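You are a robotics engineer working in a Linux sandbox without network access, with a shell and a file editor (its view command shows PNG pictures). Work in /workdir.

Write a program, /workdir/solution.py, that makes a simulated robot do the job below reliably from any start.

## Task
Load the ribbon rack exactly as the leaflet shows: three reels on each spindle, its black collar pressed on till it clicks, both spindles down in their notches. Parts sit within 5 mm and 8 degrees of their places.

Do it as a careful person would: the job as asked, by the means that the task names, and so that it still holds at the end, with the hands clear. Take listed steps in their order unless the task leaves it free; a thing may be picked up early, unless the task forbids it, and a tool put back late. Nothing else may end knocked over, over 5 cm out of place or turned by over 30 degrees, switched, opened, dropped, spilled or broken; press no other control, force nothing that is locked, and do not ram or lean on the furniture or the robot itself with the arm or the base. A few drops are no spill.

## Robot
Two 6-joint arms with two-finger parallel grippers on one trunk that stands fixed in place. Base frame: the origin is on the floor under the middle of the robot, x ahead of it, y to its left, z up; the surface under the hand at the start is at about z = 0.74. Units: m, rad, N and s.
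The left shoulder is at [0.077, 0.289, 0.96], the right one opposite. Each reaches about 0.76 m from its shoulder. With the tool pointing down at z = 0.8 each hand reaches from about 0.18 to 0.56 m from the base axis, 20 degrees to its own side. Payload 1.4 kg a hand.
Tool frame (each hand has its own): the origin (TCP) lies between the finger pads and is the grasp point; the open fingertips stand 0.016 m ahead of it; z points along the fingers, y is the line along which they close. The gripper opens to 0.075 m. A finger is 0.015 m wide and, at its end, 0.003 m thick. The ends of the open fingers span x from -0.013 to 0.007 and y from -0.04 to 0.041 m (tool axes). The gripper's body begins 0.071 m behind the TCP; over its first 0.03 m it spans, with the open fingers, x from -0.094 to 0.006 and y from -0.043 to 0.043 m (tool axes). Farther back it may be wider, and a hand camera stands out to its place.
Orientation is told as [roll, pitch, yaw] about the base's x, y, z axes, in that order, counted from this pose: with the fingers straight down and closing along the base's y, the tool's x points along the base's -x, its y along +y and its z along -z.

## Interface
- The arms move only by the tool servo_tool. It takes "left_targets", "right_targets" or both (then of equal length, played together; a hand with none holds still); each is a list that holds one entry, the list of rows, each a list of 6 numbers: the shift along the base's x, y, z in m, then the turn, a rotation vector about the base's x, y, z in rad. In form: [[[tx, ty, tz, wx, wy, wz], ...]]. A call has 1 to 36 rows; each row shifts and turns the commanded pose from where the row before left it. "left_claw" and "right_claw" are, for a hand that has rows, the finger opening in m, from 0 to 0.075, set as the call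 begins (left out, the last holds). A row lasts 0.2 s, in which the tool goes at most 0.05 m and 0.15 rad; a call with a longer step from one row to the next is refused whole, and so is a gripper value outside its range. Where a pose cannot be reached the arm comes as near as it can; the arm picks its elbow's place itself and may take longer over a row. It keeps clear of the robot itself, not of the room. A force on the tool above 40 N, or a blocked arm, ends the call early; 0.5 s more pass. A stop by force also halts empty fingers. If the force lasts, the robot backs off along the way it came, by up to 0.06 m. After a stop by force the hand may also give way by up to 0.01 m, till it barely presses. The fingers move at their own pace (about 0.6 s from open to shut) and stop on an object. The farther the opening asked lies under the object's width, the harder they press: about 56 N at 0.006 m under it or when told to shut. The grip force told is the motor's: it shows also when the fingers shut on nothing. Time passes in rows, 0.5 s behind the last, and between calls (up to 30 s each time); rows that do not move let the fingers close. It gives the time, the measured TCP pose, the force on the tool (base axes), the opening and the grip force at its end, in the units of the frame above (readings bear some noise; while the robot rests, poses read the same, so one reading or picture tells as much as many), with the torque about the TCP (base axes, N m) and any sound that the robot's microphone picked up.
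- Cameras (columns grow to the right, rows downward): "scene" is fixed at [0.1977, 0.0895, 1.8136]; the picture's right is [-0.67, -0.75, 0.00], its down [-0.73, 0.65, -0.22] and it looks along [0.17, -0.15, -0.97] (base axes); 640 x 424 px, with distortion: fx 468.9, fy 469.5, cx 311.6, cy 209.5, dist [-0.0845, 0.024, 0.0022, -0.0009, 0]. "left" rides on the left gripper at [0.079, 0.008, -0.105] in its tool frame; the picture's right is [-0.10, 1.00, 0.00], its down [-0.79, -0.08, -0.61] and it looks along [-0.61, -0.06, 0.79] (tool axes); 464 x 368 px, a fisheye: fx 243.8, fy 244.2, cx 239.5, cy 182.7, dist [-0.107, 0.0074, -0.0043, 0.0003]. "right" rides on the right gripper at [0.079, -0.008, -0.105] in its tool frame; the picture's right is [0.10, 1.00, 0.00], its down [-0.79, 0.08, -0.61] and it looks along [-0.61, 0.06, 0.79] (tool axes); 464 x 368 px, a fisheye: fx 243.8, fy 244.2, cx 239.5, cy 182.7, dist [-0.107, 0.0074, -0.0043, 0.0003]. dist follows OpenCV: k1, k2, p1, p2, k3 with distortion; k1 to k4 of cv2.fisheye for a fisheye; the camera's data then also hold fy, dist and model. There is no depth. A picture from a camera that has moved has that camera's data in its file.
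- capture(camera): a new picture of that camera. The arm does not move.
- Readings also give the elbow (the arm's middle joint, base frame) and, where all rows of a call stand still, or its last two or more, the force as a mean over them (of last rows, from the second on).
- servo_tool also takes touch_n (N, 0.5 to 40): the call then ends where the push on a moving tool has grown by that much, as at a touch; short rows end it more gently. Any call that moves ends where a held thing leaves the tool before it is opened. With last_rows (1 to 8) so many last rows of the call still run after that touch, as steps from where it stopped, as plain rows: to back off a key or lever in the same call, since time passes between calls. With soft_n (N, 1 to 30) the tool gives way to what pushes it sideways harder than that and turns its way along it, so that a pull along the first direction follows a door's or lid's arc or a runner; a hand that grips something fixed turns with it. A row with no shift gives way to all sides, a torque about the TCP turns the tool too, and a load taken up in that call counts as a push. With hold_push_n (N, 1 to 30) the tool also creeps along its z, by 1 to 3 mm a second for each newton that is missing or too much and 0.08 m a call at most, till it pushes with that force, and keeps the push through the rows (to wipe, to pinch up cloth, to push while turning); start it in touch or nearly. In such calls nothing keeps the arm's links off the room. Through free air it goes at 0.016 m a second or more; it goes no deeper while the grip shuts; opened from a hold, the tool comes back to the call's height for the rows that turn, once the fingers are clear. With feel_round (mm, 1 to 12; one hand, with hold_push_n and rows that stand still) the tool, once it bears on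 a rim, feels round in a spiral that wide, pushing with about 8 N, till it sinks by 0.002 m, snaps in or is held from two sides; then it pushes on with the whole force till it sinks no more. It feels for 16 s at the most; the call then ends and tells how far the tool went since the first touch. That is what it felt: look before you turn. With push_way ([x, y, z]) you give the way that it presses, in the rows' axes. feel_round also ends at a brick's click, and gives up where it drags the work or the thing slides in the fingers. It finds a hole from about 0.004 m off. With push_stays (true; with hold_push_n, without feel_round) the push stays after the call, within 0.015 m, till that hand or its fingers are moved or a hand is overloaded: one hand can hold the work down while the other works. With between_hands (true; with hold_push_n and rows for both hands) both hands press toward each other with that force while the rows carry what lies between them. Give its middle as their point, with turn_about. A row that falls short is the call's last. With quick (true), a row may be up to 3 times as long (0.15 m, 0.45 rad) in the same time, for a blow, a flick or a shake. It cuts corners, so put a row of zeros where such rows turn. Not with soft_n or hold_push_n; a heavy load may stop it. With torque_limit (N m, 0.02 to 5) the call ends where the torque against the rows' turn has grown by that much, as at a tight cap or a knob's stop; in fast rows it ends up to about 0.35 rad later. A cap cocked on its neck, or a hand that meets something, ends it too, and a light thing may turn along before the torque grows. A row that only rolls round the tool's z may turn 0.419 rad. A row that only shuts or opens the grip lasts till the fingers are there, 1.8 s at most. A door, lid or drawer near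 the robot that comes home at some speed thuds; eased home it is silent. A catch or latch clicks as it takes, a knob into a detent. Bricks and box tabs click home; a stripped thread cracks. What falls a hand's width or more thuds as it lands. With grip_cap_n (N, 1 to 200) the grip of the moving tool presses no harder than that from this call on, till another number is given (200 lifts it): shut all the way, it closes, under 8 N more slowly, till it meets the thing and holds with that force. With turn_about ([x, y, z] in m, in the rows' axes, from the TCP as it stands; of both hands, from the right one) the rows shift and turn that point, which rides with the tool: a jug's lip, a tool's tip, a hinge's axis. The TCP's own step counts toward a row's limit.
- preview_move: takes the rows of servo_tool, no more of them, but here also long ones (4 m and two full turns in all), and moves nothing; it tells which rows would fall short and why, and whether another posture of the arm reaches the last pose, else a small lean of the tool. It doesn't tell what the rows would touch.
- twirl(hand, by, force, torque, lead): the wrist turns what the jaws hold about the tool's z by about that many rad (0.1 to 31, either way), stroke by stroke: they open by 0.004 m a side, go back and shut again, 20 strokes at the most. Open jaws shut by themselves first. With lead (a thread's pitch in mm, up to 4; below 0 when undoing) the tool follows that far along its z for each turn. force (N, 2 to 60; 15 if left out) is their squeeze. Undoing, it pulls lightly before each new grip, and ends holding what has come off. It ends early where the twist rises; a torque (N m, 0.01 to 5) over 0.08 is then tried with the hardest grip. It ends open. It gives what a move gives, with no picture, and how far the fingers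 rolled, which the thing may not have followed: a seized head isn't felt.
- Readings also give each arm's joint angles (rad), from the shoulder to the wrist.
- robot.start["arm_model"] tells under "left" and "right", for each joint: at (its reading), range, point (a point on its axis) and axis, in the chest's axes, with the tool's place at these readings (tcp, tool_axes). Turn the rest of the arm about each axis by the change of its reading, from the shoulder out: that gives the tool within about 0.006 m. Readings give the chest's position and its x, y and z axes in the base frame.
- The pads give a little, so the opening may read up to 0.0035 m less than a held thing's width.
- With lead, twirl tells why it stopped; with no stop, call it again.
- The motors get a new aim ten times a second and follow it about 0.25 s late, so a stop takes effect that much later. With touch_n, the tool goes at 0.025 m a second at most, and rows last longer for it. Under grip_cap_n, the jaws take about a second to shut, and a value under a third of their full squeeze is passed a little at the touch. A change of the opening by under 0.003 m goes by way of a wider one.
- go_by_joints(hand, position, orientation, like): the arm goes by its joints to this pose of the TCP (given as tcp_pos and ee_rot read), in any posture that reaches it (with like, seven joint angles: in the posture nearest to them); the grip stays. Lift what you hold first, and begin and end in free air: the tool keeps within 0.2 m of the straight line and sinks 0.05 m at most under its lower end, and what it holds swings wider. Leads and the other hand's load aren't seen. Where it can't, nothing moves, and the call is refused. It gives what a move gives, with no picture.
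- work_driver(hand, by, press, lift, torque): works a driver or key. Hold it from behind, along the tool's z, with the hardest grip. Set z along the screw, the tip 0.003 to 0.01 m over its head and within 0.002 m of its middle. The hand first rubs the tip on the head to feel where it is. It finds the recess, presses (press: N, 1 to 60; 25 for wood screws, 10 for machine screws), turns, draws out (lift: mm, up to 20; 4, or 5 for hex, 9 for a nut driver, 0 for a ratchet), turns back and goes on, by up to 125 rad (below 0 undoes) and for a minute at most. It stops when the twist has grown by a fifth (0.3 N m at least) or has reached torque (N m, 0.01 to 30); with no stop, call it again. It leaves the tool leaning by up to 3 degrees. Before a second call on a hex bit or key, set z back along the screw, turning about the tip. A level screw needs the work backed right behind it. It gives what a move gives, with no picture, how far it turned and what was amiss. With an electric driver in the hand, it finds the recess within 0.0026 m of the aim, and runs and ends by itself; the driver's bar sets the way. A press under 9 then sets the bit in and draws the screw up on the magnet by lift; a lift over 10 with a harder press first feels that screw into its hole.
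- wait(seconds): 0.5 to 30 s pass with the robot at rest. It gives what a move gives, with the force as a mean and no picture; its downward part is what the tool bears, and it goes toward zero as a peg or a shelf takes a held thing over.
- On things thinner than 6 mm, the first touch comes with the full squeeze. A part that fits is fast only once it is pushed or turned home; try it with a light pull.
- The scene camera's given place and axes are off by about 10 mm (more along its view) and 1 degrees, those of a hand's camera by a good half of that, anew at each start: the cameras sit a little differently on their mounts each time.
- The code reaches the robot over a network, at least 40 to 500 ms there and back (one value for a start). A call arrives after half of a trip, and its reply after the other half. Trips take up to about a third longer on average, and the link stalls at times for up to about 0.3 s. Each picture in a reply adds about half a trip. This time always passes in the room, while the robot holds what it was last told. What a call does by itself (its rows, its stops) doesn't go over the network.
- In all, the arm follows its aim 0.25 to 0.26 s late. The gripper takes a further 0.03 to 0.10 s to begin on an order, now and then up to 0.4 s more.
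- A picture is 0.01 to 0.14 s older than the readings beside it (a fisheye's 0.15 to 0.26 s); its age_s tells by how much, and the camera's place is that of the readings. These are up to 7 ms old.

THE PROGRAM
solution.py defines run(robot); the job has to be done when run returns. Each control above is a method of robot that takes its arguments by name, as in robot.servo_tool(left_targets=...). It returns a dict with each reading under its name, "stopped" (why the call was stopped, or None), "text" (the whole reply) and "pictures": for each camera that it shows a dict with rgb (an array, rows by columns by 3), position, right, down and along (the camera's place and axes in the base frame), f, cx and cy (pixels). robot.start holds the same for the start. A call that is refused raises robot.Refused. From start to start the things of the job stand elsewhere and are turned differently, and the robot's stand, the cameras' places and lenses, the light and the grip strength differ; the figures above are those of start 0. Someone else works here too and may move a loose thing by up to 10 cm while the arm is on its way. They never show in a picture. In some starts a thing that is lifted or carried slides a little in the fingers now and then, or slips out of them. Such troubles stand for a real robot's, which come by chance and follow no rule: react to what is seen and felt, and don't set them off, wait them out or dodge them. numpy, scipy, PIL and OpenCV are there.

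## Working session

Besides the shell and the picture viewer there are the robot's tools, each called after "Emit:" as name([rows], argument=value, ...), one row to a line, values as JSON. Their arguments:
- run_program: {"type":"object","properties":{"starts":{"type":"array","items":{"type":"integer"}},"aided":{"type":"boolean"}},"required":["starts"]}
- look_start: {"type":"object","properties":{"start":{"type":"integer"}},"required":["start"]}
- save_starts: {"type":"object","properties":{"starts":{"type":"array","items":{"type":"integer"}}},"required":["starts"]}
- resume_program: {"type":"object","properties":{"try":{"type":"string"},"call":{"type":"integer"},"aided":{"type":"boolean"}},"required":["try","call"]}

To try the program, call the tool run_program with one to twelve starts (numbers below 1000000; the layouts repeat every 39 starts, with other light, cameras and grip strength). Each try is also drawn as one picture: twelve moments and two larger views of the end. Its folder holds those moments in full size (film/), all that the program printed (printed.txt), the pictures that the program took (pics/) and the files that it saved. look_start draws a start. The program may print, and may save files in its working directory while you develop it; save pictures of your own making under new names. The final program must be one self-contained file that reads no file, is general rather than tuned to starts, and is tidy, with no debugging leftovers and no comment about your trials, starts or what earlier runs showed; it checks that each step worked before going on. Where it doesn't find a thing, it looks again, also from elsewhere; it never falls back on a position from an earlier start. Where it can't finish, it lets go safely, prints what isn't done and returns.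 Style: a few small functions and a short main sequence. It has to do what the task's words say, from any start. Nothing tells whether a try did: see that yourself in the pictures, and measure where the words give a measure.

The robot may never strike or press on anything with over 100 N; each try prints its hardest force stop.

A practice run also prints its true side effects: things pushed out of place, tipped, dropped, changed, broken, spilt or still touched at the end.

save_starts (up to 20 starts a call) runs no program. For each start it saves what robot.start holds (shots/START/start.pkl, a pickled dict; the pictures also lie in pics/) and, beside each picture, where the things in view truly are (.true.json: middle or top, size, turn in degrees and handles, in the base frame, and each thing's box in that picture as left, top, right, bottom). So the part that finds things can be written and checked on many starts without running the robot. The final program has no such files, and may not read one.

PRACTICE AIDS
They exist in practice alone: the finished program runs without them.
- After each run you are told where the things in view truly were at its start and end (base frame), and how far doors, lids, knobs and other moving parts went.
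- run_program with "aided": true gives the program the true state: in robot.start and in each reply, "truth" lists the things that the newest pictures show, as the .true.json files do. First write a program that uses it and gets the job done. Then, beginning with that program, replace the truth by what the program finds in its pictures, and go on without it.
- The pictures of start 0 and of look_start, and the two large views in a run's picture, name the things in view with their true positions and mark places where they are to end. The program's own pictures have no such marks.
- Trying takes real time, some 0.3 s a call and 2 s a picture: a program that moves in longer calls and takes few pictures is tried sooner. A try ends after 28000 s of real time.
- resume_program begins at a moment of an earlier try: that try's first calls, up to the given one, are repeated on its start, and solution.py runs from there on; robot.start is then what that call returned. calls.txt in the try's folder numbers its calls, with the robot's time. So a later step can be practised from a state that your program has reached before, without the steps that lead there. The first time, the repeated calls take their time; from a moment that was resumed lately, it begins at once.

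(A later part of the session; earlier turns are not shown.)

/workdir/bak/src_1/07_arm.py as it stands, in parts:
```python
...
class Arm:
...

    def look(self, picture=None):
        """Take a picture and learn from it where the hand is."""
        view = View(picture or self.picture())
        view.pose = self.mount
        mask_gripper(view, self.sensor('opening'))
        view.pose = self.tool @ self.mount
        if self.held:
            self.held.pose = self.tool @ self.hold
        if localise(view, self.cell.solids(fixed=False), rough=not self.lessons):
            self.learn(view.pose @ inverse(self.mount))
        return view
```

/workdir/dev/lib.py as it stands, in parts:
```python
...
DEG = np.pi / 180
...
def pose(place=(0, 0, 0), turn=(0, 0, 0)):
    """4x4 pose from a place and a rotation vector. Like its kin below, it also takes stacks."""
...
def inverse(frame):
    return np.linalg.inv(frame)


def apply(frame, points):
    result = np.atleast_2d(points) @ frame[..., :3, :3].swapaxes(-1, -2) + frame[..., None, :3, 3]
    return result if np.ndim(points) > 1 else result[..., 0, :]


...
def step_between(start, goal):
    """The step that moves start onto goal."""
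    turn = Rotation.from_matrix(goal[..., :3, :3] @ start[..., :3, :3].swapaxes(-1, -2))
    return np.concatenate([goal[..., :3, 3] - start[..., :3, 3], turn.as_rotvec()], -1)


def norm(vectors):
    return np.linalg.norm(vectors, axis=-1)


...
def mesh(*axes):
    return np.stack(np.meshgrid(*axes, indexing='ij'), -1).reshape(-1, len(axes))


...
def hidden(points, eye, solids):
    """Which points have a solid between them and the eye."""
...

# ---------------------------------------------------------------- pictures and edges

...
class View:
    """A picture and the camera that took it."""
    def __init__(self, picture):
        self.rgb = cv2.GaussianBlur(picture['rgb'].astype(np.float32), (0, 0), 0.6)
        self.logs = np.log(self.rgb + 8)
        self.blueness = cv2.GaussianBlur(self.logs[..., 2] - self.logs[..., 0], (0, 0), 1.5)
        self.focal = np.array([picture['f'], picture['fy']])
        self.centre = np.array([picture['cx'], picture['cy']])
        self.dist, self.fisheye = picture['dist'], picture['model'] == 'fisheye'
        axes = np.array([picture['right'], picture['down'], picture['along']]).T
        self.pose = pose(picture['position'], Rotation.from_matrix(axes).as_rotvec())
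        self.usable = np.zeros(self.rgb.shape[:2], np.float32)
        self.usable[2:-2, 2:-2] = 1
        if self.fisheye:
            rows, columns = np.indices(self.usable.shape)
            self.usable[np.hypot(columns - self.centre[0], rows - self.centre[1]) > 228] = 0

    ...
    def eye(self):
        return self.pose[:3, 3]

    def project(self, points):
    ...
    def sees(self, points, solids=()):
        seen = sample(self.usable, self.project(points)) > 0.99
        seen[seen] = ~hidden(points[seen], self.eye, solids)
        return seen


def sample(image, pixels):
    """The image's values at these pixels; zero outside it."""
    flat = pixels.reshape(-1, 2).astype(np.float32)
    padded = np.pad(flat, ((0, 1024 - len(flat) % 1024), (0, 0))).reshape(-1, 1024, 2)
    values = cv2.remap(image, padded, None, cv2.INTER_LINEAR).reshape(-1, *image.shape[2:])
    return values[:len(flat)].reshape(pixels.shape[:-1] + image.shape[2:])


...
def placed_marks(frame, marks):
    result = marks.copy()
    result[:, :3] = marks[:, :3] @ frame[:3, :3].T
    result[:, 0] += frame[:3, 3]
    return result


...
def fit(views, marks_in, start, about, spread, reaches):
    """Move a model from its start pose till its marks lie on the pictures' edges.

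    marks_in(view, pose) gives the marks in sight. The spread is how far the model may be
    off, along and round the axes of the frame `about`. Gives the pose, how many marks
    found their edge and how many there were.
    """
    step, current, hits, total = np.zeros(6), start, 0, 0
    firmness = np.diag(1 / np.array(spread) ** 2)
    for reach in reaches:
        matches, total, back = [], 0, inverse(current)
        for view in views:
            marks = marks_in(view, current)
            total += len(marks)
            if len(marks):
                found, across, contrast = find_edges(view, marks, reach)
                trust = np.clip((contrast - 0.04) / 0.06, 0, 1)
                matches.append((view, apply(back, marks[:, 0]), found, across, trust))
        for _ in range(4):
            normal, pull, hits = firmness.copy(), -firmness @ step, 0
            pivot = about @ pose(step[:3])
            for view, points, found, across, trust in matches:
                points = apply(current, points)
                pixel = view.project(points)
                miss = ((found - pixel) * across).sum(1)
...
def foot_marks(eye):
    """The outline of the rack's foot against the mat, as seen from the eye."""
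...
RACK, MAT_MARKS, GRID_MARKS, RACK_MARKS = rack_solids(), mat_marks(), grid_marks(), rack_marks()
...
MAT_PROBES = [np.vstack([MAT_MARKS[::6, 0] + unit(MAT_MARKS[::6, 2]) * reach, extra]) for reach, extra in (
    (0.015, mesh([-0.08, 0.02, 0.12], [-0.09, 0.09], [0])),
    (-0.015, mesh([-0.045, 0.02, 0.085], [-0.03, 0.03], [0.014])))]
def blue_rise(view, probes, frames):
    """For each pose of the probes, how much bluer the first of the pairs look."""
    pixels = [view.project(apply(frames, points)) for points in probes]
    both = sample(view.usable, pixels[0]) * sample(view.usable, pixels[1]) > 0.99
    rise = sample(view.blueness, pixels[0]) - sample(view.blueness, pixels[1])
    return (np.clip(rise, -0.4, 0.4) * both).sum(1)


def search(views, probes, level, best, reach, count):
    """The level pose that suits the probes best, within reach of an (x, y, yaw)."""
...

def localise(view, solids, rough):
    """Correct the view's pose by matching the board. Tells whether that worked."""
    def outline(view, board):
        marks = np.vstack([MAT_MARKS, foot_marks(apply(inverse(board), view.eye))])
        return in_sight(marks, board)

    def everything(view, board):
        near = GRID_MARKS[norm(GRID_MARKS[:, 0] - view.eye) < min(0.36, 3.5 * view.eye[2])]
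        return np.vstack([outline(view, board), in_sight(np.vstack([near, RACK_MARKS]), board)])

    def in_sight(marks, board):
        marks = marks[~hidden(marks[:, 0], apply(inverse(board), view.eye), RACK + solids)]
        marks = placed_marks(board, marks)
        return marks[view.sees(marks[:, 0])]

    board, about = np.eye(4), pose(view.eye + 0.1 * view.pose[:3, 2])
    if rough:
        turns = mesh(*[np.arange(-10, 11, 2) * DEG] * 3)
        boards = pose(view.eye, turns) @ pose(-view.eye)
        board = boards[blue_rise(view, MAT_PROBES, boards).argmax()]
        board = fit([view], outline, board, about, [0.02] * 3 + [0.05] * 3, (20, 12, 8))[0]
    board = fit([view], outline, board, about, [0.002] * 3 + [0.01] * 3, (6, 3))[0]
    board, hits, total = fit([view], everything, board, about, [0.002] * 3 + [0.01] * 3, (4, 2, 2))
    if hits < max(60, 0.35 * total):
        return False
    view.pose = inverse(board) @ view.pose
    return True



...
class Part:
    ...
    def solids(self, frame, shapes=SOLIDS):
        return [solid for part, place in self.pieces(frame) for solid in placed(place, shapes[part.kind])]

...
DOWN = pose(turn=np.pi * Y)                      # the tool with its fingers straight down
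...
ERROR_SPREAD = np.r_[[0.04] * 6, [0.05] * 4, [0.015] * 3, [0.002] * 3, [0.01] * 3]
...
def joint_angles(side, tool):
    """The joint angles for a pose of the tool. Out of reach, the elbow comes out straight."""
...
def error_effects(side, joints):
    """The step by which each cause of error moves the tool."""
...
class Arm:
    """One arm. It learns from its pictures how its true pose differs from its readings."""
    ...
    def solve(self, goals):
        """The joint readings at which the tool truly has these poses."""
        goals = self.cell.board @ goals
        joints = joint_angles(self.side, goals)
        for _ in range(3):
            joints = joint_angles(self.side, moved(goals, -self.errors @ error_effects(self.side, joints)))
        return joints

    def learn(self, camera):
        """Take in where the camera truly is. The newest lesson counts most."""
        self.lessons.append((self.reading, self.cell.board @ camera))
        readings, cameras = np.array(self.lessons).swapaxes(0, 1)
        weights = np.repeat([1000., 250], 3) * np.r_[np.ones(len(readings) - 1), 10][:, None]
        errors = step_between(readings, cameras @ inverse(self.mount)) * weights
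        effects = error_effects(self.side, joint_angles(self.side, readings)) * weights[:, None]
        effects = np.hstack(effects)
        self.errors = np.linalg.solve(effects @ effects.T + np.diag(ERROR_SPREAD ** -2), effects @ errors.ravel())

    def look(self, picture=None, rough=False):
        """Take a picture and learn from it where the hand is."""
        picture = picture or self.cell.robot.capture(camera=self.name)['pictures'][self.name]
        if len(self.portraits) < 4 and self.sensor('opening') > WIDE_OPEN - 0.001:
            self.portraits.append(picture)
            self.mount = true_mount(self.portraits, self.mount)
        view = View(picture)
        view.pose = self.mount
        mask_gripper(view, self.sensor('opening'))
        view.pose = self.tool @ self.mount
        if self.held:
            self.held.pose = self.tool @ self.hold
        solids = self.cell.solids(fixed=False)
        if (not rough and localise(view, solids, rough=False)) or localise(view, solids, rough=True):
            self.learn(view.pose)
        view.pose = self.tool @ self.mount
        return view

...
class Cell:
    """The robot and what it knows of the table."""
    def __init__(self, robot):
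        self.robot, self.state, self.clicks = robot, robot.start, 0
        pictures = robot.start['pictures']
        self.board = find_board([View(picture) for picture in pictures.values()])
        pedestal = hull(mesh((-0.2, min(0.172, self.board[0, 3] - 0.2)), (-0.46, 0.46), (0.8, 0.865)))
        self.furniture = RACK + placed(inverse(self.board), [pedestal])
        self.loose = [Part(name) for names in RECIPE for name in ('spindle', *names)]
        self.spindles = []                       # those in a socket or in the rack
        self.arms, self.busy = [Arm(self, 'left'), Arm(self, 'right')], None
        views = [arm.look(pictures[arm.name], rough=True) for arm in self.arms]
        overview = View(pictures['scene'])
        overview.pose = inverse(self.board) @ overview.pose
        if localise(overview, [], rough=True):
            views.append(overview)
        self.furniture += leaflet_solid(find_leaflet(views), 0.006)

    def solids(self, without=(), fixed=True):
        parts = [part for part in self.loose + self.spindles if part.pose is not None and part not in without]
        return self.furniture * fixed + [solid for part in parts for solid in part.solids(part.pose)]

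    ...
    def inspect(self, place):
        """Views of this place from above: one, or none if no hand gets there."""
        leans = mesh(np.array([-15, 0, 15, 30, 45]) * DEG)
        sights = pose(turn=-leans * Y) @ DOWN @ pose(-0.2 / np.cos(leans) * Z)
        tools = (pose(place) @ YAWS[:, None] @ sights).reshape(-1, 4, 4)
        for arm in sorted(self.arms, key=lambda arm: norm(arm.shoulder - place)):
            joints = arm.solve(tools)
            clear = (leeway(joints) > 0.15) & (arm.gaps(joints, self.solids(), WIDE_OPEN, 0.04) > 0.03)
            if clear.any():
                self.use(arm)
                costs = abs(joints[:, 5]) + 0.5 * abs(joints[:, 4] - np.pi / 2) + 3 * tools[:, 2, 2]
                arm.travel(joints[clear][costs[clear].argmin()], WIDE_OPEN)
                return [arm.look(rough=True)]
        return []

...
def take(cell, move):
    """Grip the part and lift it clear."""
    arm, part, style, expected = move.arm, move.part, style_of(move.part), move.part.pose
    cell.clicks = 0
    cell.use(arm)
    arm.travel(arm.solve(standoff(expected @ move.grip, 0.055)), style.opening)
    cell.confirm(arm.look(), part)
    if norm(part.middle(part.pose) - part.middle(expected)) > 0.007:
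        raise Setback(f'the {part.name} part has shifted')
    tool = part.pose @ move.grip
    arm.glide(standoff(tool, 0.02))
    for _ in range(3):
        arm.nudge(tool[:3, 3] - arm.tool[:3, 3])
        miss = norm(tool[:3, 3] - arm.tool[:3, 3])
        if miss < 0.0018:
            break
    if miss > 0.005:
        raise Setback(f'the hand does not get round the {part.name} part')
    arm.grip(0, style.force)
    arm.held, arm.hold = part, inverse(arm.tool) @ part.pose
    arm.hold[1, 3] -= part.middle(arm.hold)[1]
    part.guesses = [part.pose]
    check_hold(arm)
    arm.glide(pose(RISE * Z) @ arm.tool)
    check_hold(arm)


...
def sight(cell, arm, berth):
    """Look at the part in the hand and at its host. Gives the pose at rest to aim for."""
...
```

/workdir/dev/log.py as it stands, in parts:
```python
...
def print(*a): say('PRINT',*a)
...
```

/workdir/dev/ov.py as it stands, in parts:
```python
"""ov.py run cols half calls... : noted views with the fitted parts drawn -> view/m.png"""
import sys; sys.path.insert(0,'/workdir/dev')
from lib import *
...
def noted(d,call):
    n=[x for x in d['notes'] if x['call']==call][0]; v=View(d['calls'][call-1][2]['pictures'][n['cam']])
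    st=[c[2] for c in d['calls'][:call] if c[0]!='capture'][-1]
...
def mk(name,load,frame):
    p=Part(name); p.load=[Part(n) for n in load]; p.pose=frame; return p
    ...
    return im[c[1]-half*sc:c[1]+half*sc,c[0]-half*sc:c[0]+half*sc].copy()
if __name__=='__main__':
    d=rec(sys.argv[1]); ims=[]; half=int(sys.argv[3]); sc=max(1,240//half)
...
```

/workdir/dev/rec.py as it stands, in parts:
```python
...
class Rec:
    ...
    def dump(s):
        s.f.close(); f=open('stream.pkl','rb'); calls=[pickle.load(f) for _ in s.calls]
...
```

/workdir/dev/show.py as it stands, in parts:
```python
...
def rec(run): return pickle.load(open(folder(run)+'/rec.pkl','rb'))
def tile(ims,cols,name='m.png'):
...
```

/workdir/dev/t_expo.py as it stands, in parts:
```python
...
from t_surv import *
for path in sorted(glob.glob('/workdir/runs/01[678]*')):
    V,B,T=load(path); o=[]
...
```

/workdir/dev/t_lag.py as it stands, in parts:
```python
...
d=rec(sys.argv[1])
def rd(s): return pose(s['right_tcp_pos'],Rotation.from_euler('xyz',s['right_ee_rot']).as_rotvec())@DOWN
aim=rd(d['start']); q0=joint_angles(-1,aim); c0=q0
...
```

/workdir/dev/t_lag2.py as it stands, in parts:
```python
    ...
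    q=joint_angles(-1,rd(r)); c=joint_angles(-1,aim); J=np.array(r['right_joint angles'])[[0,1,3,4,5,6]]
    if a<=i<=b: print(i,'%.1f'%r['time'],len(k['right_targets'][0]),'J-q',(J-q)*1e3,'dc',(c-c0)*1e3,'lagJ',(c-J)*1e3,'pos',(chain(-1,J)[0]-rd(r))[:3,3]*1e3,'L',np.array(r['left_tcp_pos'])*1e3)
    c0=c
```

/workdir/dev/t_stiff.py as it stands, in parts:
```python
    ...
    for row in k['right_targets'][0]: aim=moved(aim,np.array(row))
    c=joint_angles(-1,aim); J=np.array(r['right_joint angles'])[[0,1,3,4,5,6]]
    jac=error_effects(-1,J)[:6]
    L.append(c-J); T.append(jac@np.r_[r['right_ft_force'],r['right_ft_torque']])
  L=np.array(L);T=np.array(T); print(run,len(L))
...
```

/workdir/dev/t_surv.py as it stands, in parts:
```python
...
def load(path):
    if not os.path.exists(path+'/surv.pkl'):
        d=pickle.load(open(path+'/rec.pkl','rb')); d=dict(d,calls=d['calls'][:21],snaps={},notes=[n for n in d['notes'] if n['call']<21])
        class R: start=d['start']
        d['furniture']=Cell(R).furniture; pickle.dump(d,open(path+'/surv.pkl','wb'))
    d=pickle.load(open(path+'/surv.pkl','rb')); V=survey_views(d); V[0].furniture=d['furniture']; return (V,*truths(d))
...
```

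```bash
cd /workdir; python3 - <<'E'
import glob,re,numpy as np
R=[]
for p in sorted(glob.glob('runs/01[678]*/log.txt')):
    n={'l':0,'r':0}
    for l in open(p):
        m=re.search(r'^ *(\d+) .*look (\w) (.*) \[(.*)\]',l)
        if m:
            h,t=map(int,m[3].split()[-1].split('/')); e=np.array(re.findall(r'-?\d+\.?\d*',m[4]),float); n[m[2]]+=1
            R.append((p[9:16],int(m[1]),m[2],n[m[2]],h,t,np.linalg.norm(e[:3]),np.linalg.norm(e[3:]),'FAIL' in m[3]))
print(len(R))
sh=np.array([r[4]/max(r[5],1) for r in R]); print(np.percentile(sh,[1,2,5,10,25,50,75,95]).round(2))
for lo,hi in ((1,1),(2,2),(3,5),(6,10),(11,99)):
    a=np.array([r[6:8] for r in R if lo<=r[3]<=hi]); print(lo,hi,len(a),np.percentile(a,[50,90,99,100],axis=0).T.round(1).tolist())
for r in R:
    if (r[4]/max(r[5],1)<.45 or r[4]<200 or r[8] or (r[3]>5 and r[6]>8)) and '66' not in r[0]: print(*r[:6],'%.1f %.1f'%r[6:8],r[8])
E
```

```text
532
[0.19 0.33 0.54 0.6  0.65 0.73 0.78 0.83]
1 1 24 [[16.9, 31.2, 43.3, 45.2], [3.2, 6.1, 6.7, 6.7]]
2 2 24 [[5.0, 11.4, 19.7, 21.4], [0.5, 1.3, 1.5, 1.6]]
3 5 70 [[2.4, 5.5, 40.2, 47.0], [0.5, 0.8, 5.7, 7.7]]
6 10 90 [[1.8, 5.1, 11.4, 21.0], [0.4, 1.0, 2.1, 2.4]]
11 99 324 [[1.5, 3.3, 11.4, 25.2], [0.2, 0.8, 2.8, 8.8]]
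start59 406 l 32 521 856 9.3 2.5 False
start62 19 r 6 776 1123 21.0 0.7 True
start62 25 r 7 860 1209 9.1 0.7 False
start62 38 r 9 360 432 8.0 0.6 False
start62 46 r 10 802 1133 10.2 1.2 False
start62 70 l 6 466 616 10.1 0.5 False
start62 86 r 12 704 1009 11.9 2.6 True
start62 199 r 20 631 833 9.6 1.0 False
start62 217 r 23 656 894 9.4 1.8 False
start62 293 r 29 598 790 8.5 0.8 False
start62 299 r 30 638 841 9.5 1.6 False
start67 239 r 15 293 671 3.1 0.9 False
start67 493 r 49 218 351 17.0 3.6 False
start67 535 r 56 113 397 0.0 0.0 True
start67 546 l 43 147 194 3.1 1.0 False
start67 569 r 63 122 445 0.0 0.0 True
start67 584 l 52 77 214 25.2 8.8 False
start67 598 l 53 436 694 11.9 6.5 False
start67 620 l 61 87 477 0.0 0.0 True
```

```bash
cd /workdir; grep "look r" runs/018*62/log.txt | head -32; python3 dev/show.py 18/67 0.7 4 493 535 546 569 584 598 620 239
```

```text
   0     0s   look r  354/523 [14.6 12.2 -5.8  2.7  3.6 -2.5]
  11    22s   look r  559/818 [-3.7 -6.1 12.1 -1.  -0.4 -0.5]
  13    25s   look r  516/698 [-21.3   1.6 -30.4  -0.    4.8  -0.2]
  15    28s   look r  426/555 [27.1  5.1 38.1  1.6 -7.5  0.2]
  17    31s   look r  607/889 [ 4.8  1.9  3.8 -0.2 -1.3 -0.1]
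  19    40s   look r  FAIL 331/1124 776/1123 [-20.8   3.   -0.4   0.4   0.5   0.2]
  25    50s   look r  860/1209 [-2.9 -4.   7.6 -0.1 -0.7 -0.1]
  36    64s   look r  842/1196 [-0.7 -0.3 -2.  -0.   0.4  0.1]
  38    68s   look r  360/432 [-4.8  5.2  3.8  0.3 -0.5  0.2]
  46    80s   look r  802/1133 [-5.4 -4.7 -7.3 -0.5  1.  -0.3]
  67   106s   look r  790/1152 [ 0.2  0.7  2.6  0.1 -0.6  0.1]
  86   143s   look r  FAIL 229/924 704/1009 [ 9.5  2.4  6.7  1.2 -2.3 -0. ]
  93   153s   look r  781/1112 [-0.9  0.2 -1.6 -0.1  0.   0.1]
 114   179s   look r  829/1170 [-1.  -1.3  1.4  0.1 -0.3 -0.1]
 134   216s   look r  672/940 [ 4.5 -0.   3.   0.6 -1.1 -0. ]
 142   227s   look r  762/1101 [-0.5  0.2 -1.4 -0.1 -0.   0.1]
 176   271s   look r  797/1120 [-0.9 -0.8  0.9  0.  -0.2 -0.1]
 189   286s   look r  810/1175 [ 0.3 -0.1 -0.7  0.   0.1  0. ]
 191   291s   look r  623/834 [-1.   0.9  6.4 -0.  -0.6 -0. ]
 199   305s   look r  631/833 [ 6.2  6.9  2.6  0.4 -0.9 -0.1]
 205   313s   look r  574/754 [ 1.2  1.3  0.2  0.2 -0.2  0. ]
 215   325s   look r  573/735 [ 1.6 -0.7  1.3  0.  -0.4 -0. ]
 217   331s   look r  656/894 [ 2.6  2.6  8.7 -0.1 -1.8  0.4]
 224   346s   look r  329/670 [-4.1 -3.7 -1.  -0.4  0.6  0.2]
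 270   403s   look r  395/604 [ 1.1  2.5 -1.3  0.3  0.5 -0.1]
 272   408s   look r  616/827 [-0.6 -1.   0.3  0.  -0.2  0.1]
 279   417s   look r  502/678 [-0.5  0.4  0.3  0.  -0.4 -0. ]
 290   433s   look r  566/786 [ 0.9 -0.2 -0.4  0.   0.  -0.1]
 293   445s   look r  598/790 [-5.7 -2.1  6.  -0.5 -0.5 -0.4]
 299   454s   look r  638/841 [ 9.  -0.2  3.1 -0.3 -1.5  0.6]
 307   464s   look r  659/853 [ 1.9  0.3 -0.4 -0.2 -0.3 -0. ]
 311   469s   look r  658/857 [ 0.3 -1.5 -0.2  0.1 -0.  -0.2]
```

View /workdir/view/m.png

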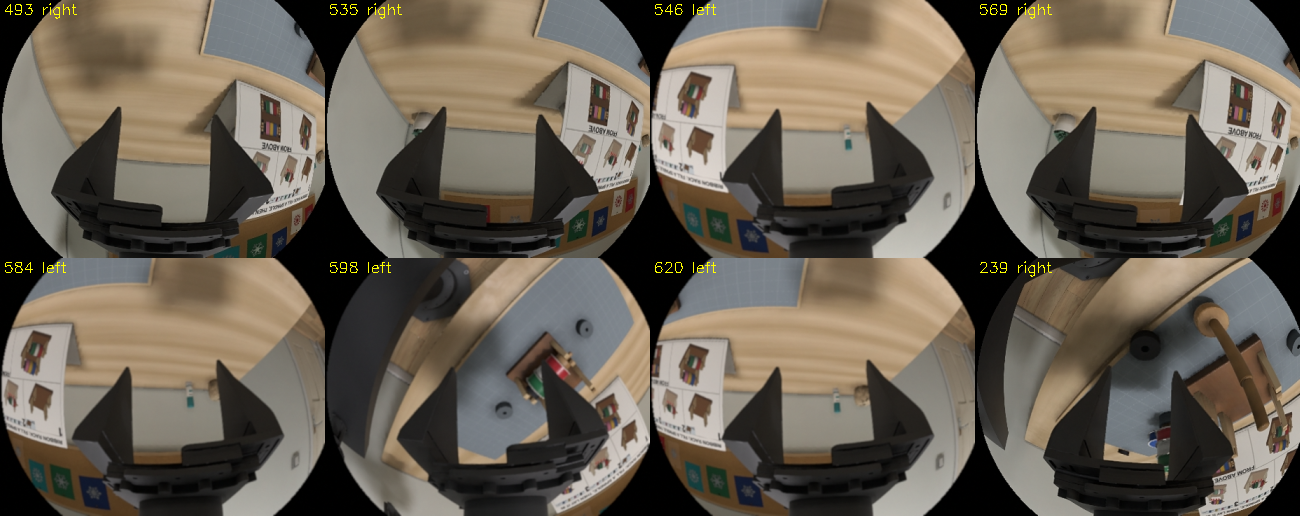

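```bash
cd /workdir; cp -r src bak/src_5; python3 - <<'E'
import re
def sub(f,a,b):
    s=open(f).read(); assert s.count(a)==1,(f,a,s.count(a)); open(f,'w').write(s.replace(a,b))
sub('src/02_view.py',"""        self.focal = np""","""        self.glare = np.float32(cv2.erode(self.rgb.min(2), np.ones((5, 5))) > 244)
        self.focal = np""")
sub('src/02_view.py',"""            total += len(marks)
            if len(marks):
""","""            if len(marks):
                total += (sample(view.glare, view.project(marks[:, 0])) < 0.5).sum()
""")
sub('src/02_view.py',"found their edge and how many there were.","found their edge and how many could have.")
s=open('src/03_board.py').read(); i=s.index('def localise')
s=s[:i]+'''def match_board(view, solids, rough):
    """The view's pose as the board in it tells, the edges that bear that out, and those in sight."""
    def outline(view, board):
        marks = np.vstack([MAT_MARKS, foot_marks(apply(inverse(board), view.eye))])
        return in_sight(marks, board)

    def everything(view, board):
        near = GRID_MARKS[norm(GRID_MARKS[:, 0] - view.eye) < min(0.36, 3.5 * view.eye[2])]
        return np.vstack([outline(view, board), in_sight(np.vstack([near, RACK_MARKS]), board)])

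    def in_sight(marks, board):
        marks = marks[~hidden(marks[:, 0], apply(inverse(board), view.eye), RACK + solids)]
        marks = placed_marks(board, marks)
        return marks[view.sees(marks[:, 0])]

    board, about = np.eye(4), pose(view.eye + 0.1 * view.pose[:3, 2])
    if rough:
        turns = mesh(*[np.arange(-10, 11, 2) * DEG] * 3)
        boards = pose(view.eye, turns) @ pose(-view.eye)
        board = boards[blue_rise(view, MAT_PROBES, boards).argmax()] if rough > 1 else board
        board = fit([view], outline, board, about, [0.01 * rough] * 3 + [0.025 * rough] * 3, (10 * rough, 12, 8))[0]
    board = fit([view], outline, board, about, [0.002] * 3 + [0.01] * 3, (6, 3))[0]
    board, hits, total = fit([view], everything, board, about, [0.002] * 3 + [0.01] * 3, (4, 2, 2))
    return inverse(board) @ view.pose, hits, total


def localise(view, solids):
    """Correct the view's pose by matching the board, first near by, then farther off. Tells whether that worked."""
    matches = []
    for rough in range(3):
        matches.append(match_board(view, solids, rough))
        camera, hits, total = max(matches, key=itemgetter(1))
        if hits > 0.6 * total > 0:
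            break
    if hits > max(200, 0.35 * total):
        view.pose = camera
    return view.pose is camera
'''
open('src/03_board.py','w').write(s)
sub('src/07_arm.py','''        self.errors = np.linalg.solve(effects @ effects.T + np.diag(ERROR_SPREAD ** -2), effects @ errors.ravel())
''','''        trust = np.ones(len(readings))
        for _ in range(8):
            weighted = effects * np.repeat(trust, 6)
            self.errors = np.linalg.solve(weighted @ effects.T + np.diag(ERROR_SPREAD ** -2), weighted @ errors.ravel())
            trust[:-1] = (1 + (norm(errors - (self.errors @ effects).reshape(-1, 6))[:-1] / 4) ** 2) ** -1.5
''')
sub('src/07_arm.py','The newest lesson counts most.','The newest lesson counts most, stray ones least.')
sub('src/07_arm.py','def look(self, picture=None, rough=False):','def look(self, picture=None):')
sub('src/07_arm.py','''        solids = self.cell.solids(fixed=False)
        if (not rough and localise(view, solids, rough=False)) or localise(view, solids, rough=True):
''','''        if localise(view, self.cell.solids(fixed=False)):
''')
sub('src/08_cell.py','arm.look(pictures[arm.name], rough=True)','arm.look(pictures[arm.name])')
sub('src/08_cell.py','localise(overview, [], rough=True)','localise(overview, [])')
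sub('src/08_cell.py','arm.look(rough=True)','arm.look()')
E
python3 dev/build.py
cat > dev/t_loc.py <<'E'
"""replay the looks of recorded runs through Arm.look: t_loc.py glob [maxcall] [v]"""
import sys,glob,pickle,time; sys.path.insert(0,'/workdir/dev')
import lib
from ov import *
np.set_printoptions(precision=1,suppress=True,linewidth=200); U=np.repeat([1e3,1/DEG],3)
M=[]; old=lib.match_board
def mb(*a):
    r=old(*a); M.append(r); return r
lib.match_board=mb
def replay(path,upto,verbose=False,save=False):
    d=pickle.load(open(path+('/surv.pkl' if upto<=21 else '/rec.pkl'),'rb'))
    class R: start=d['start']
    del M[:]; c=Cell(R); out=['init '+' '.join('%d/%d'%m[1:] for m in M)+' lessons %s'%[len(a.lessons) for a in c.arms]]; rows=[]; notes={n['call']:n for n in d['notes']}; new=[]
    for i,(name,k,r) in enumerate(d['calls'][:upto]):
        if name!='capture':
            if 'left_tcp_pos' in r:
                c.state=r
                for a in c.arms:
                    if hasattr(a,'follow'): a.follow(k)
            continue
        if k['camera']=='scene' or i+1 not in notes: continue
        a=c.arms[k['camera']=='right']; c.loose=[mk(*p) for p in notes[i+1]['parts'][:2]]; del M[:]; t=a.tool; n=len(a.lessons)
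        v=a.look(r['pictures'][a.name]); e=step_between(t,a.tool)*U; ok=len(a.lessons)>n; best=max(M,key=lambda m:m[1])
        new.append(dict(notes[i+1],pose=v.pose,mount=a.mount)); rows.append((n,ok,norm(e[:3]),norm(e[3:]),len(M)))
        if verbose or not ok or (n>4 and norm(e[:3])>6) or (n>1 and norm(e[:3])>14) or best[1]<.52*best[2]: out.append('   %d %s n%d %s %s %s'%(i+1,a.name[0],n,' '.join('%d/%d'%m[1:] for m in M),'' if ok else 'FAIL',e))
    rows=np.array(rows); late=rows[rows[:,0]>4]
    print(path[-2:],'looks',len(rows),'matches %.2f'%rows[:,4].mean(),'late innov',np.percentile(late[:,2],[50,90]) if len(late) else '','\n'.join(out),flush=True)
    if save: d['notes']=new; pickle.dump(d,open(path+'/surv.pkl','wb'))
if __name__=='__main__':
    for path in sorted(p for g in sys.argv[1].split(',') for p in glob.glob('/workdir/runs/'+g)): replay(path,int(sys.argv[2]),'v' in sys.argv[3:],'s' in sys.argv[3:])
E
(python3 dev/t_loc.py "018*66" 250 v > /tmp/a.txt &  python3 dev/t_loc.py "018*62" 320 ; wait; cat /tmp/a.txt)
```

```text
62 looks 43 matches 1.12 late innov [1.9 3.5] init 162/602 387/600 356/523 662/760 lessons [1, 1]
   13 r n2 57/584 302/601 522/708  [-20.5   4.5 -21.    0.2   4.   -0.1]
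   15 r n3 102/873 111/900 418/537  [30.9 -1.6 35.   2.  -7.2  0.3]
   17 r n4 119/906 590/854  [-13.6 -10.3 -12.1  -3.1   2.7   0.2]
   293 r n28 603/845  [-4.5 -2.5  5.6 -0.3 -0.5 -0.4]
66 looks 29 matches 1.66 late innov [1.6 5.2] init 145/773 510/780 284/553 313/552 121/474 616/746 lessons [1, 1]
   3 l n1 536/863  [ 2.  -1.6 -0.4 -0.1 -0.  -0.2]
   5 l n2 524/774  [-0.2 -4.4 -2.2 -0.6  0.3  0. ]
   7 l n3 665/988  [ 1.6  1.7  0.3  0.4 -0.1  0. ]
   9 l n4 535/890  [ 1.2  2.  -1.   0.3 -0.4  0.2]
   12 r n1 327/685 310/683 307/685  [ 2.3 -4.9 -1.9  0.2 -1.3 -0.1]
   14 r n2 119/474 314/481  [-5.9 -5.9 -6.9 -0.9  1.3 -0.2]
   16 r n3 632/848  [ 1.8 -0.8 -3.7 -0.2  0.1 -0.2]
   18 r n4 441/701  [-0.6  1.1  2.9  0.   0.1  0.1]
   20 r n5 325/614 327/612 329/612  [ 4.1  0.2 -8.1  1.1 -0.5  0.4]
   22 r n6 201/397 199/397 70/290  [ 0.3  1.6 -0.4 -0.2 -0.  -0. ]
   24 r n7 188/375 186/375 96/410 FAIL [0. 0. 0. 0. 0. 0.]
   26 r n7 311/609 321/610 106/591  [-1.1  5.9  9.8 -1.8 -0.5 -1.1]
   28 r n8 644/845  [ 0.7 -1.   2.3  0.7 -0.1  0.6]
   30 r n9 169/302 158/304 85/576 FAIL [0. 0. 0. 0. 0. 0.]
   33 l n5 433/617  [-2.6  4.5 -0.3 -0.   0.3 -0.1]
   39 l n6 527/838  [-2.4 -1.7 -3.3  0.3 -0.5 -0.4]
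   47 l n7 513/844  [-0.2 -0.1 -1.   0.1 -0.  -0. ]
   50 r n9 79/187 86/183 61/216 FAIL [0. 0. 0. 0. 0. 0.]
   53 r n9 217/460 223/460 109/382  [-2.   1.3  4.4 -0.3  1.4  0.5]
   61 r n10 530/800  [-0.2 -1.3 -0.8  0.2 -0.1 -0.6]
   97 r n11 605/903  [-1.1  1.1 -0.  -0.1 -0.1  0.3]
   132 r n12 617/875  [ 0.   0.  -0.1  0.   0.   0. ]
   177 r n13 689/1011  [-0.9 -1.3  0.1 -0.1  0.1 -0.1]
   180 l n8 578/1085 580/1085 579/1085  [-1.4 -0.3 -2.4 -0.6  0.7  0.4]
   186 l n9 475/765  [ 0.4  3.2 -1.5  1.4  0.4 -0.1]
   193 l n10 507/790  [-1.6 -1.3 -0.7 -0.   0.2 -0.2]
   196 r n14 379/529  [-0.2  3.1 -2.1 -1.3  0.5 -0.1]
   202 r n15 516/778  [-0.9  0.7  0.2  0.  -0.   0.4]
   213 r n16 451/747  [-0.2 -0.8  0.2 -0.2  0.1 -0.2]
```

```bash
cd /workdir; cat > /tmp/a.py <<'E'
import sys; sys.path.insert(0,'/workdir/dev')
from ov import *
np.set_printoptions(precision=1,suppress=True,linewidth=200); U=np.repeat([1e3,1/DEG],3)
d=rec('18/62'); ims=[]
for n in d['notes']:
    if n['cam']=='right' and 0<n['call']<26:
        c=n['call']; p=d['calls'][c-1][2]['pictures']['right']; st=[x[2] for x in d['calls'][:c] if x[0]!='capture'][-1]
        R=pose(st['right_tcp_pos'],Rotation.from_euler('xyz',st['right_ee_rot']).as_rotvec())@DOWN
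        print(c,p.get('age_s'),step_between(np.eye(4),inverse(R)@View(p).pose)*U,step_between(np.eye(4),n['mount'])*U,np.array(st['right_joint angles'])*10,st['right_ft_force'],st['stopped'])
        v=noted(d,c); im=v.raw.copy()
        for m,col in ((MAT_MARKS,(255,0,0)),(RACK_MARKS,(0,255,0)),(GRID_MARKS[::3],(255,255,0))):
            for q in v.project(m[v.sees(m[:,0],RACK)][:,0]): cv2.circle(im,tuple(np.round(q).astype(int).tolist()),0,col,-1)
        cv2.putText(im,str(c),(3,14),0,.5,(255,255,0),1); ims.append(im)
tile(ims,3)
E
python3 /tmp/a.py
```

```text
11 0.222 [  79.1   -7.1 -106.   -30.5  -27.7   81.2] [  83.4  -10.8 -116.7  -29.9  -26.9   81.4] [-1.9  3.6  0.  14.5 12.4 15.8  0.3] [-2.9, 0.1, -0.5] None
13 0.243 [  78.8   -7.5 -105.5  -30.3  -27.6   81.2] [  82.8  -10.8 -116.8  -29.7  -26.6   81.4] [-0.8  9.   0.   6.5 12.5 16.1  1.2] [-16.9, 0.3, -4.2] None
15 0.24 [  75.2   -7.6 -106.   -30.9  -28.1   80.9] [  82.4  -10.8 -116.8  -29.5  -26.5   81.4] [ 2.6  3.6  0.  15.1  6.1 15.7 -0.4] [4.7, 1.6, 2.9] None
17 0.226 [  78.7   -7.2 -105.9  -30.5  -27.8   81.1] [  82.4  -10.8 -116.8  -29.5  -26.5   81.4] [ 4.1  4.9  0.  12.9 12.5 15.6  1. ] [6.7, 2.0, 1.7] None
19 0.238 [  78.7   -7.  -106.   -30.5  -27.7   81. ] [  82.4  -10.8 -116.8  -29.5  -26.5   81.4] [-0.2  3.5  0.  17.6  7.9 15.7  0.7] [-0.3, -0.3, 0.8] None
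25 0.244 [  78.5   -6.8 -106.2  -30.7  -27.7   81. ] [  82.4  -10.8 -116.8  -29.5  -26.5   81.4] [ 2.3  6.3  0.  13.9  8.8 15.5 -0.8] [4.0, 1.1, 1.3] None
```

View /workdir/view/m.png

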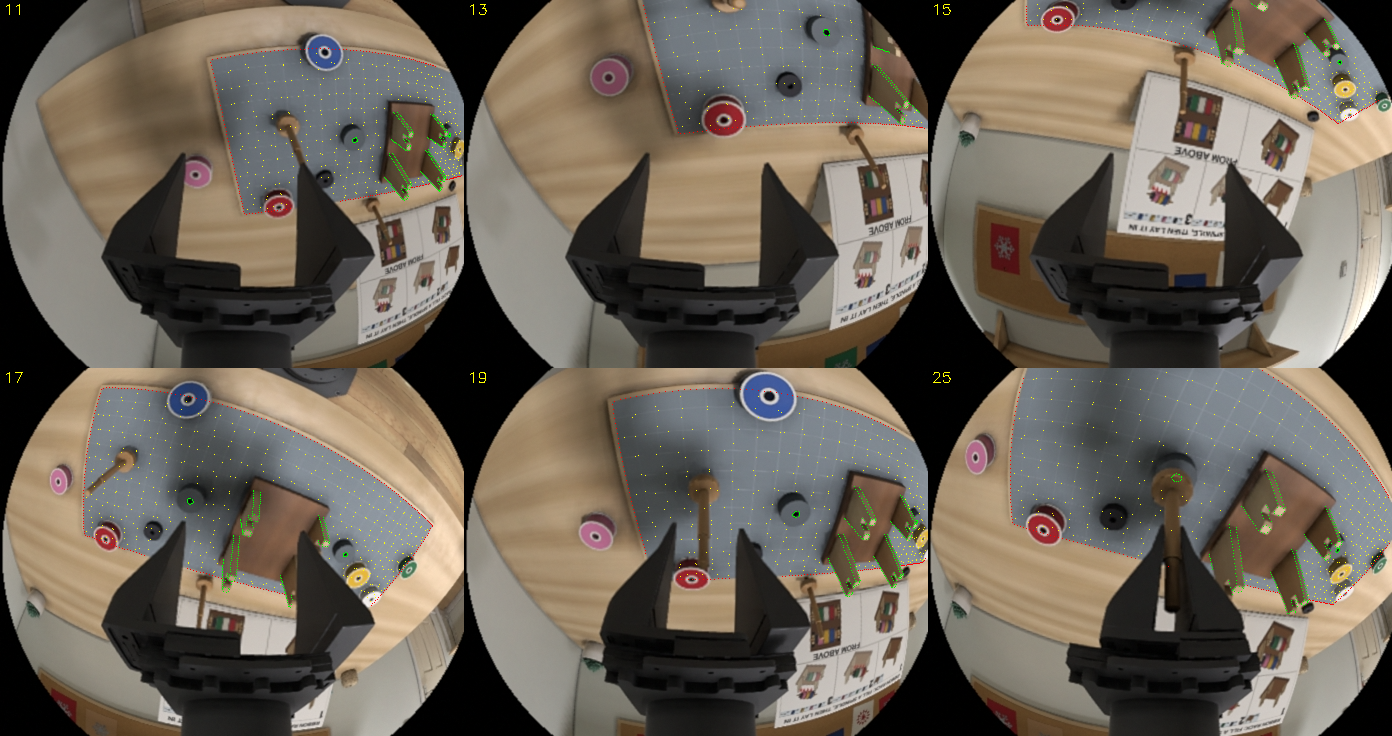

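```bash
cd /workdir; cat > /tmp/a.py <<'E'
import sys,glob; sys.path.insert(0,'/workdir/dev')
from ov import *
np.set_printoptions(precision=1,suppress=True,linewidth=200); U=np.repeat([1e3,1/DEG],3)
for run in sys.argv[1:]:
  d=rec(run)
  sn=d['snaps'][max(d['snaps'])]
  for a in sn['arms']:
    L=a['lessons']; side=a['side']; readings,cams=np.array(L).swapaxes(0,1); W=np.repeat([1000.,250],3)
    q=joint_angles(side,readings); E=step_between(readings,cams@inverse(a['mount']))*W; A=np.hstack(error_effects(side,q)*W); t=np.ones(len(L))
    for _ in range(12):
        w=A*np.repeat(t,6); x=np.linalg.solve(w@A.T+np.diag(ERROR_SPREAD**-2),w@E.ravel()); r=E-(x@A).reshape(-1,6); t=(1+(norm(r)/4)**2)**-1.5
    print(run,a['name'],len(L),'median res %.1f'%np.median(norm(r)),'offs',x[:6]/DEG,'sag',x[6:10]*100)
    for i in range(len(L)):
        if norm(r[i])>5: print('    ',i,q[i]/DEG,r[i]/W*U)
E
python3 /tmp/a.py 18/59 18/60 18/61 18/62 18/65 18/67 18/68
```

```text
18/59 left 39 median res 2.0 offs [ 1.8 -1.8  1.5  3.5 -0.6  2. ] sag [ 1.8 -2.5  2.4  0.9]
     0 [-3.1  9.7 94.4 75.  90.2 -2.9] [ 1.3 -0.3  1.5 -1.6 -0.7  0.5]
     1 [-12.7  14.5  94.9  68.6  92.   -0.6] [ 1.2 -1.1  1.7 -1.9 -0.9  0.3]
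     2 [-6.6 37.4 61.  64.4 94.4  5.4] [-0.7 -0.2  4.7 -1.7 -0.8  0. ]
     3 [15.1 42.1 53.3 67.3 92.4 -2.5] [-0.5 -1.1  5.2 -1.  -0.3  0.3]
     10 [-10.5  30.1 101.6  26.9 104.1  33. ] [ 0.8 -2.8  4.4 -1.7 -0.8 -0.2]
     15 [-19.1   7.2 134.2  15.6  91.2  -5.5] [ 2.  -3.6  2.5 -1.8 -0.9 -0.1]
     18 [-2.  51.4 53.6 51.1 89.5 -5.3] [-0.2 -1.3  5.2 -1.5 -0.6 -0.2]
     27 [ -1.4  30.8 100.7  24.8  93.6   5.5] [ 0.8 -1.2  4.1 -1.3 -0.6 -0. ]
     30 [ 0.5 31.3 99.3 41.6 91.9 -3.6] [ 1.6 -0.6  3.7 -1.6 -0.6  0.4]
18/59 right 22 median res 1.8 offs [-2.1 -2.2  1.9 -2.9 -0.1  2.1] sag [ 1.5 -3.1  6.8 -0.4]
18/60 left 21 median res 2.2 offs [ 1.9 -2.5  1.  -0.6 -0.6  6.2] sag [ 2.2 -2.3  7.1  0.5]
     5 [-30.2  35.9 101.3  55.9  72.1  24.5] [ 1.4  0.3  3.  -0.5 -0.8  0.2]
     14 [-5.2 53.2 62.4 67.2 90.8  2. ] [-0.  -0.2  3.9 -0.5 -0.6  0.2]
18/60 right 47 median res 1.4 offs [-1.6 -1.5  0.7  0.5  1.8  0.4] sag [ 0.9  0.4  3.7 -1.4]
18/61 left 21 median res 1.7 offs [ 0.3 -1.6  1.3 -0.9  1.4 -2.6] sag [ 1.6 -1.9  4.7 -0.3]
18/61 right 39 median res 1.3 offs [ 0.5 -1.3  0.5 -0.4  1.4  3. ] sag [0.6 1.  5.1 0.1]
     0 [-14.    6.6  98.8  74.9  90.6 -13.9] [ 0.3  1.  -4.1  0.9 -0.7 -0.1]
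18/62 left 17 median res 1.6 offs [ 0.  -1.1  0.8  2.6 -0.6  1.5] sag [ 0.5 -0.5  4.9 -0.2]
     0 [-33.9   4.8 100.   75.   90.2 -33.9] [  1.8  -1.5 -11.1  -0.8  -1.2   0. ]
18/62 right 56 median res 1.6 offs [-0.2 -1.7  1.3  4.4  0.8  2.3] sag [ 1.   0.4  4.7 -3.1]
     0 [-32.5   4.7 100.9  74.9  91.1 -32.6] [ 4.1 -3.  -5.3  1.1 -0.9  0. ]
     2 [-4.8 51.4 37.5 71.5 92.1  6.9] [-17.1   0.4 -19.7   0.4   3.9  -0.4]
     3 [15.1 20.5 86.5 34.7 89.8 -2.6] [17.8  2.8 26.7  1.2 -4.  -0. ]
18/65 left 7 median res 1.8 offs [-0.1 -1.6 -0.2  0.8  0.3  1.7] sag [1.2 1.  2.7 0.1]
18/65 right 6 median res 1.5 offs [ 0.2 -2.1  1.8  1.   0.9  2.5] sag [ 1.8 -0.6  0.9  0.1]
18/67 left 22 median res 2.6 offs [ 0.2 -1.3  0.7 -0.7  1.4 -2.5] sag [ 1.6 -2.5  4.6  0.3]
     1 [-14.7  17.5  92.   72.4  89.4   2.7] [ 0.7 -0.8  0.7 -1.2 -0.5  0. ]
     2 [-9.8 43.3 51.4 72.1 87.2 -6.2] [ 0.9  0.5  2.1 -1.2 -0.4  0.2]
     14 [ -3.6  24.1 111.   30.5  73.4 -43.7] [ 0.5 -1.1  2.2 -1.   0.2  0.1]
     17 [-10.8  42.8  81.   36.9  85.9  -1.4] [ 0.5 -0.5  2.9 -1.  -0.6  0.1]
18/67 right 42 median res 1.5 offs [ 0.4 -0.9  0.1  4.8  1.4  5.5] sag [ 0.6  1.4  5.6 -3.6]
     0 [-15.5   6.7  94.2  79.7  90.4 -15.6] [ 0.8  1.8 -0.5  0.8 -1.  -0.4]
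     14 [ 56.6  35.3  92.2  50.1  99.6 104.4] [ 4.3 -0.9 -1.5 -1.   1.1  0. ]
18/68 left 8 median res 1.2 offs [ 0.3 -1.8  0.6  0.1  1.8  1.1] sag [1.5 1.2 2.1 0.3]
18/68 right 13 median res 1.2 offs [-0.  -1.2  0.7  1.9  1.1  1.7] sag [ 0.9 -0.   4.2  0.5]
```

```bash
cd /workdir; sed -n 1,22p runs/018_start62/log.txt | cut -c1-170; python3 - <<'E'
import sys; sys.path.insert(0,'/workdir/dev')
from ov import *
np.set_printoptions(precision=1,suppress=True,linewidth=200)
d=rec('18/62')
for i in range(8,18):
    n,k,r=d['calls'][i]
    if n=='servo_tool':
        rows=np.array((k.get('right_targets') or k['left_targets'])[0]); print(i+1,r['time'],len(rows),norm(rows[:,:3])*1e3,r['text'][:0])
    else: print(i+1,{a:b for a,b in r.items() if a not in('pictures','truth')})
print(d['calls'][11][2]['text'])
E
head -20 runs/018_start62/calls.txt | cut -c1-120
```

```text
   0     0s   look l  383/598 [ 13.9  -6.7 -11.3  -2.6  -0.6   1.6]
   0     0s   look r  354/523 [14.6 12.2 -5.8  2.7  3.6 -2.5]
   0     0s board [501.5 -64.3 749. ] 0.0
   1     6s      travel l [-89.7 289.1 201.1] lag [-0.3  0.9 -1.1] F [5.2 0.1 0.4] 
   2     6s   look l  553/779 [ 0.5 14.3 15.9  1.4 -0.7  0.1]
   3     9s      travel l [ 17.2 318.4 197.5] lag [1.3 1.6 2.7] F [-0.4 -0.7  0.2] 
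   4     9s   look l  617/901 [-1.7 -3.4 -2.3 -0.5  0.8 -0.3]
   5    12s      travel l [ 31.  148.5 201.5] lag [-1.1 -0.8 -1.6] F [-4.3  2.7 -2.2] 
   6    12s   look l  647/1026 [-0.6  1.6 -6.3  0.2  0.3  0.2]
   7    15s      travel l [-127.7  127.3  197.7] lag [-0.2  0.6  2.3] F [ 5.3 -4.3  1.6] 
   8    15s   look l  685/953 [ 0.3  0.1  2.8  0.5 -0.3  0.1]
   9    20s      travel l [-219.6  516.8  244.3] lag [-2.3  0.3  2.3] F [1.8 0.3 0.9] 
  10    22s      travel r [ -91.1 -290.7  201.4] lag [ 1.2  0.7 -1.3] F [-2.9  0.1 -0.5] 
  11    22s   look r  559/818 [-3.7 -6.1 12.1 -1.  -0.4 -0.5]
  12    25s      travel r [  79.7 -277.5  203.1] lag [-1.7  1.5 -3.8] F [-16.9   0.3  -4.2] 
  13    25s   look r  516/698 [-21.3   1.6 -30.4  -0.    4.8  -0.2]
  14    28s      travel r [  20.9 -121.   202.6] lag [-2.7  1.2 -3. ] F [4.7 1.6 2.9] 
  15    28s   look r  426/555 [27.1  5.1 38.1  1.6 -7.5  0.2]
  16    31s      travel r [-88.9 -90.  202.5] lag [-1.   0.1 -2. ] F [6.7 2.  1.7] 
  17    31s   look r  607/889 [ 4.8  1.9  3.8 -0.2 -1.3 -0.1]
  17    31s survey spindle (array([ -37.1, -244.3,   63.8]), 0)
  17    31s survey red (array([ 116.3, -268.2,   10.4]), 1)
9 19.5 14 [37.1 37.8 37.8 37.8 37.8 37.8 37.8 37.8 37.8 37.8 37.8 37.8  8.   0. ] 
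10 21.8 7 [32.2 32.4 32.3 32.3 32.3  8.   0. ] 
11 {'stopped': None, 'text': 'taken', 'taken': ''}
12 24.9 7 [31.9 33.1 33.1 33.1 33.1  7.9  0. ] 
13 {'stopped': None, 'text': 'taken', 'taken': ''}
14 28.1 8 [29.  29.1 29.  28.9 28.9 29.   7.1  0. ] 
15 {'stopped': None, 'text': 'taken', 'taken': ''}
16 30.9 7 [20.7 24.7 24.5 24.3 24.2  5.2  0. ] 
17 {'stopped': None, 'text': 'taken', 'taken': ''}
18 40.5 12 [36.1 28.3 36.6 36.6 36.6 28.3 29.1 16.9 13.7 13.7  3.   0. ] 
time: 24.9
left_tcp_pos: [0.2673, 0.4596, 0.9977]
left_ee_rot: [0.007, -0.005, -0.002]
left_ft_force: [1.8, 0.7, 0.9]
left_ft_torque: [0.03, 0.01, 0.02]
left_opening: 0.075
left_gripper_force: 0.0
left_joint angles: [-0.564, 0.091, 0.0, 1.662, 1.382, 1.574, -0.565]
left_elbow: [0.0959, 0.3241, 1.2237]
right_tcp_pos: [0.5677, -0.3431, 0.9485]
right_ee_rot: [0.007, -0.344, -0.211]
right_ft_force: [-16.9, 0.3, -4.2]
right_ft_torque: [-0.02, -0.11, -0.03]
right_opening: 0.075
right_gripper_force: 0.1
right_joint angles: [-0.084, 0.897, 0.0, 0.654, 1.248, 1.607, 0.12]
right_elbow: [0.2869, -0.3174, 1.1277]
right joints allow a turn about the tool's z of: [1.92, -2.269]
chest position: [0.0001, -0.0002, 0.96]
chest axes: [[1.0, 0.0, 0.0], [0.0, 1.0, 0.0], [0.0, 0.0, 1.0]]
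1 6.0 s servo_tool
2 6.2 s capture
3 9.2 s servo_tool
4 9.3 s capture
5 12.3 s servo_tool
6 12.4 s capture
7 15.4 s servo_tool
8 15.5 s capture
9 19.5 s servo_tool
10 21.8 s servo_tool
11 21.9 s capture
12 24.9 s servo_tool
13 25.0 s capture
14 28.1 s servo_tool
15 28.2 s capture
16 30.9 s servo_tool
17 31.0 s capture
18 40.5 s servo_tool
19 40.6 s capture
20 42.3 s servo_tool
```

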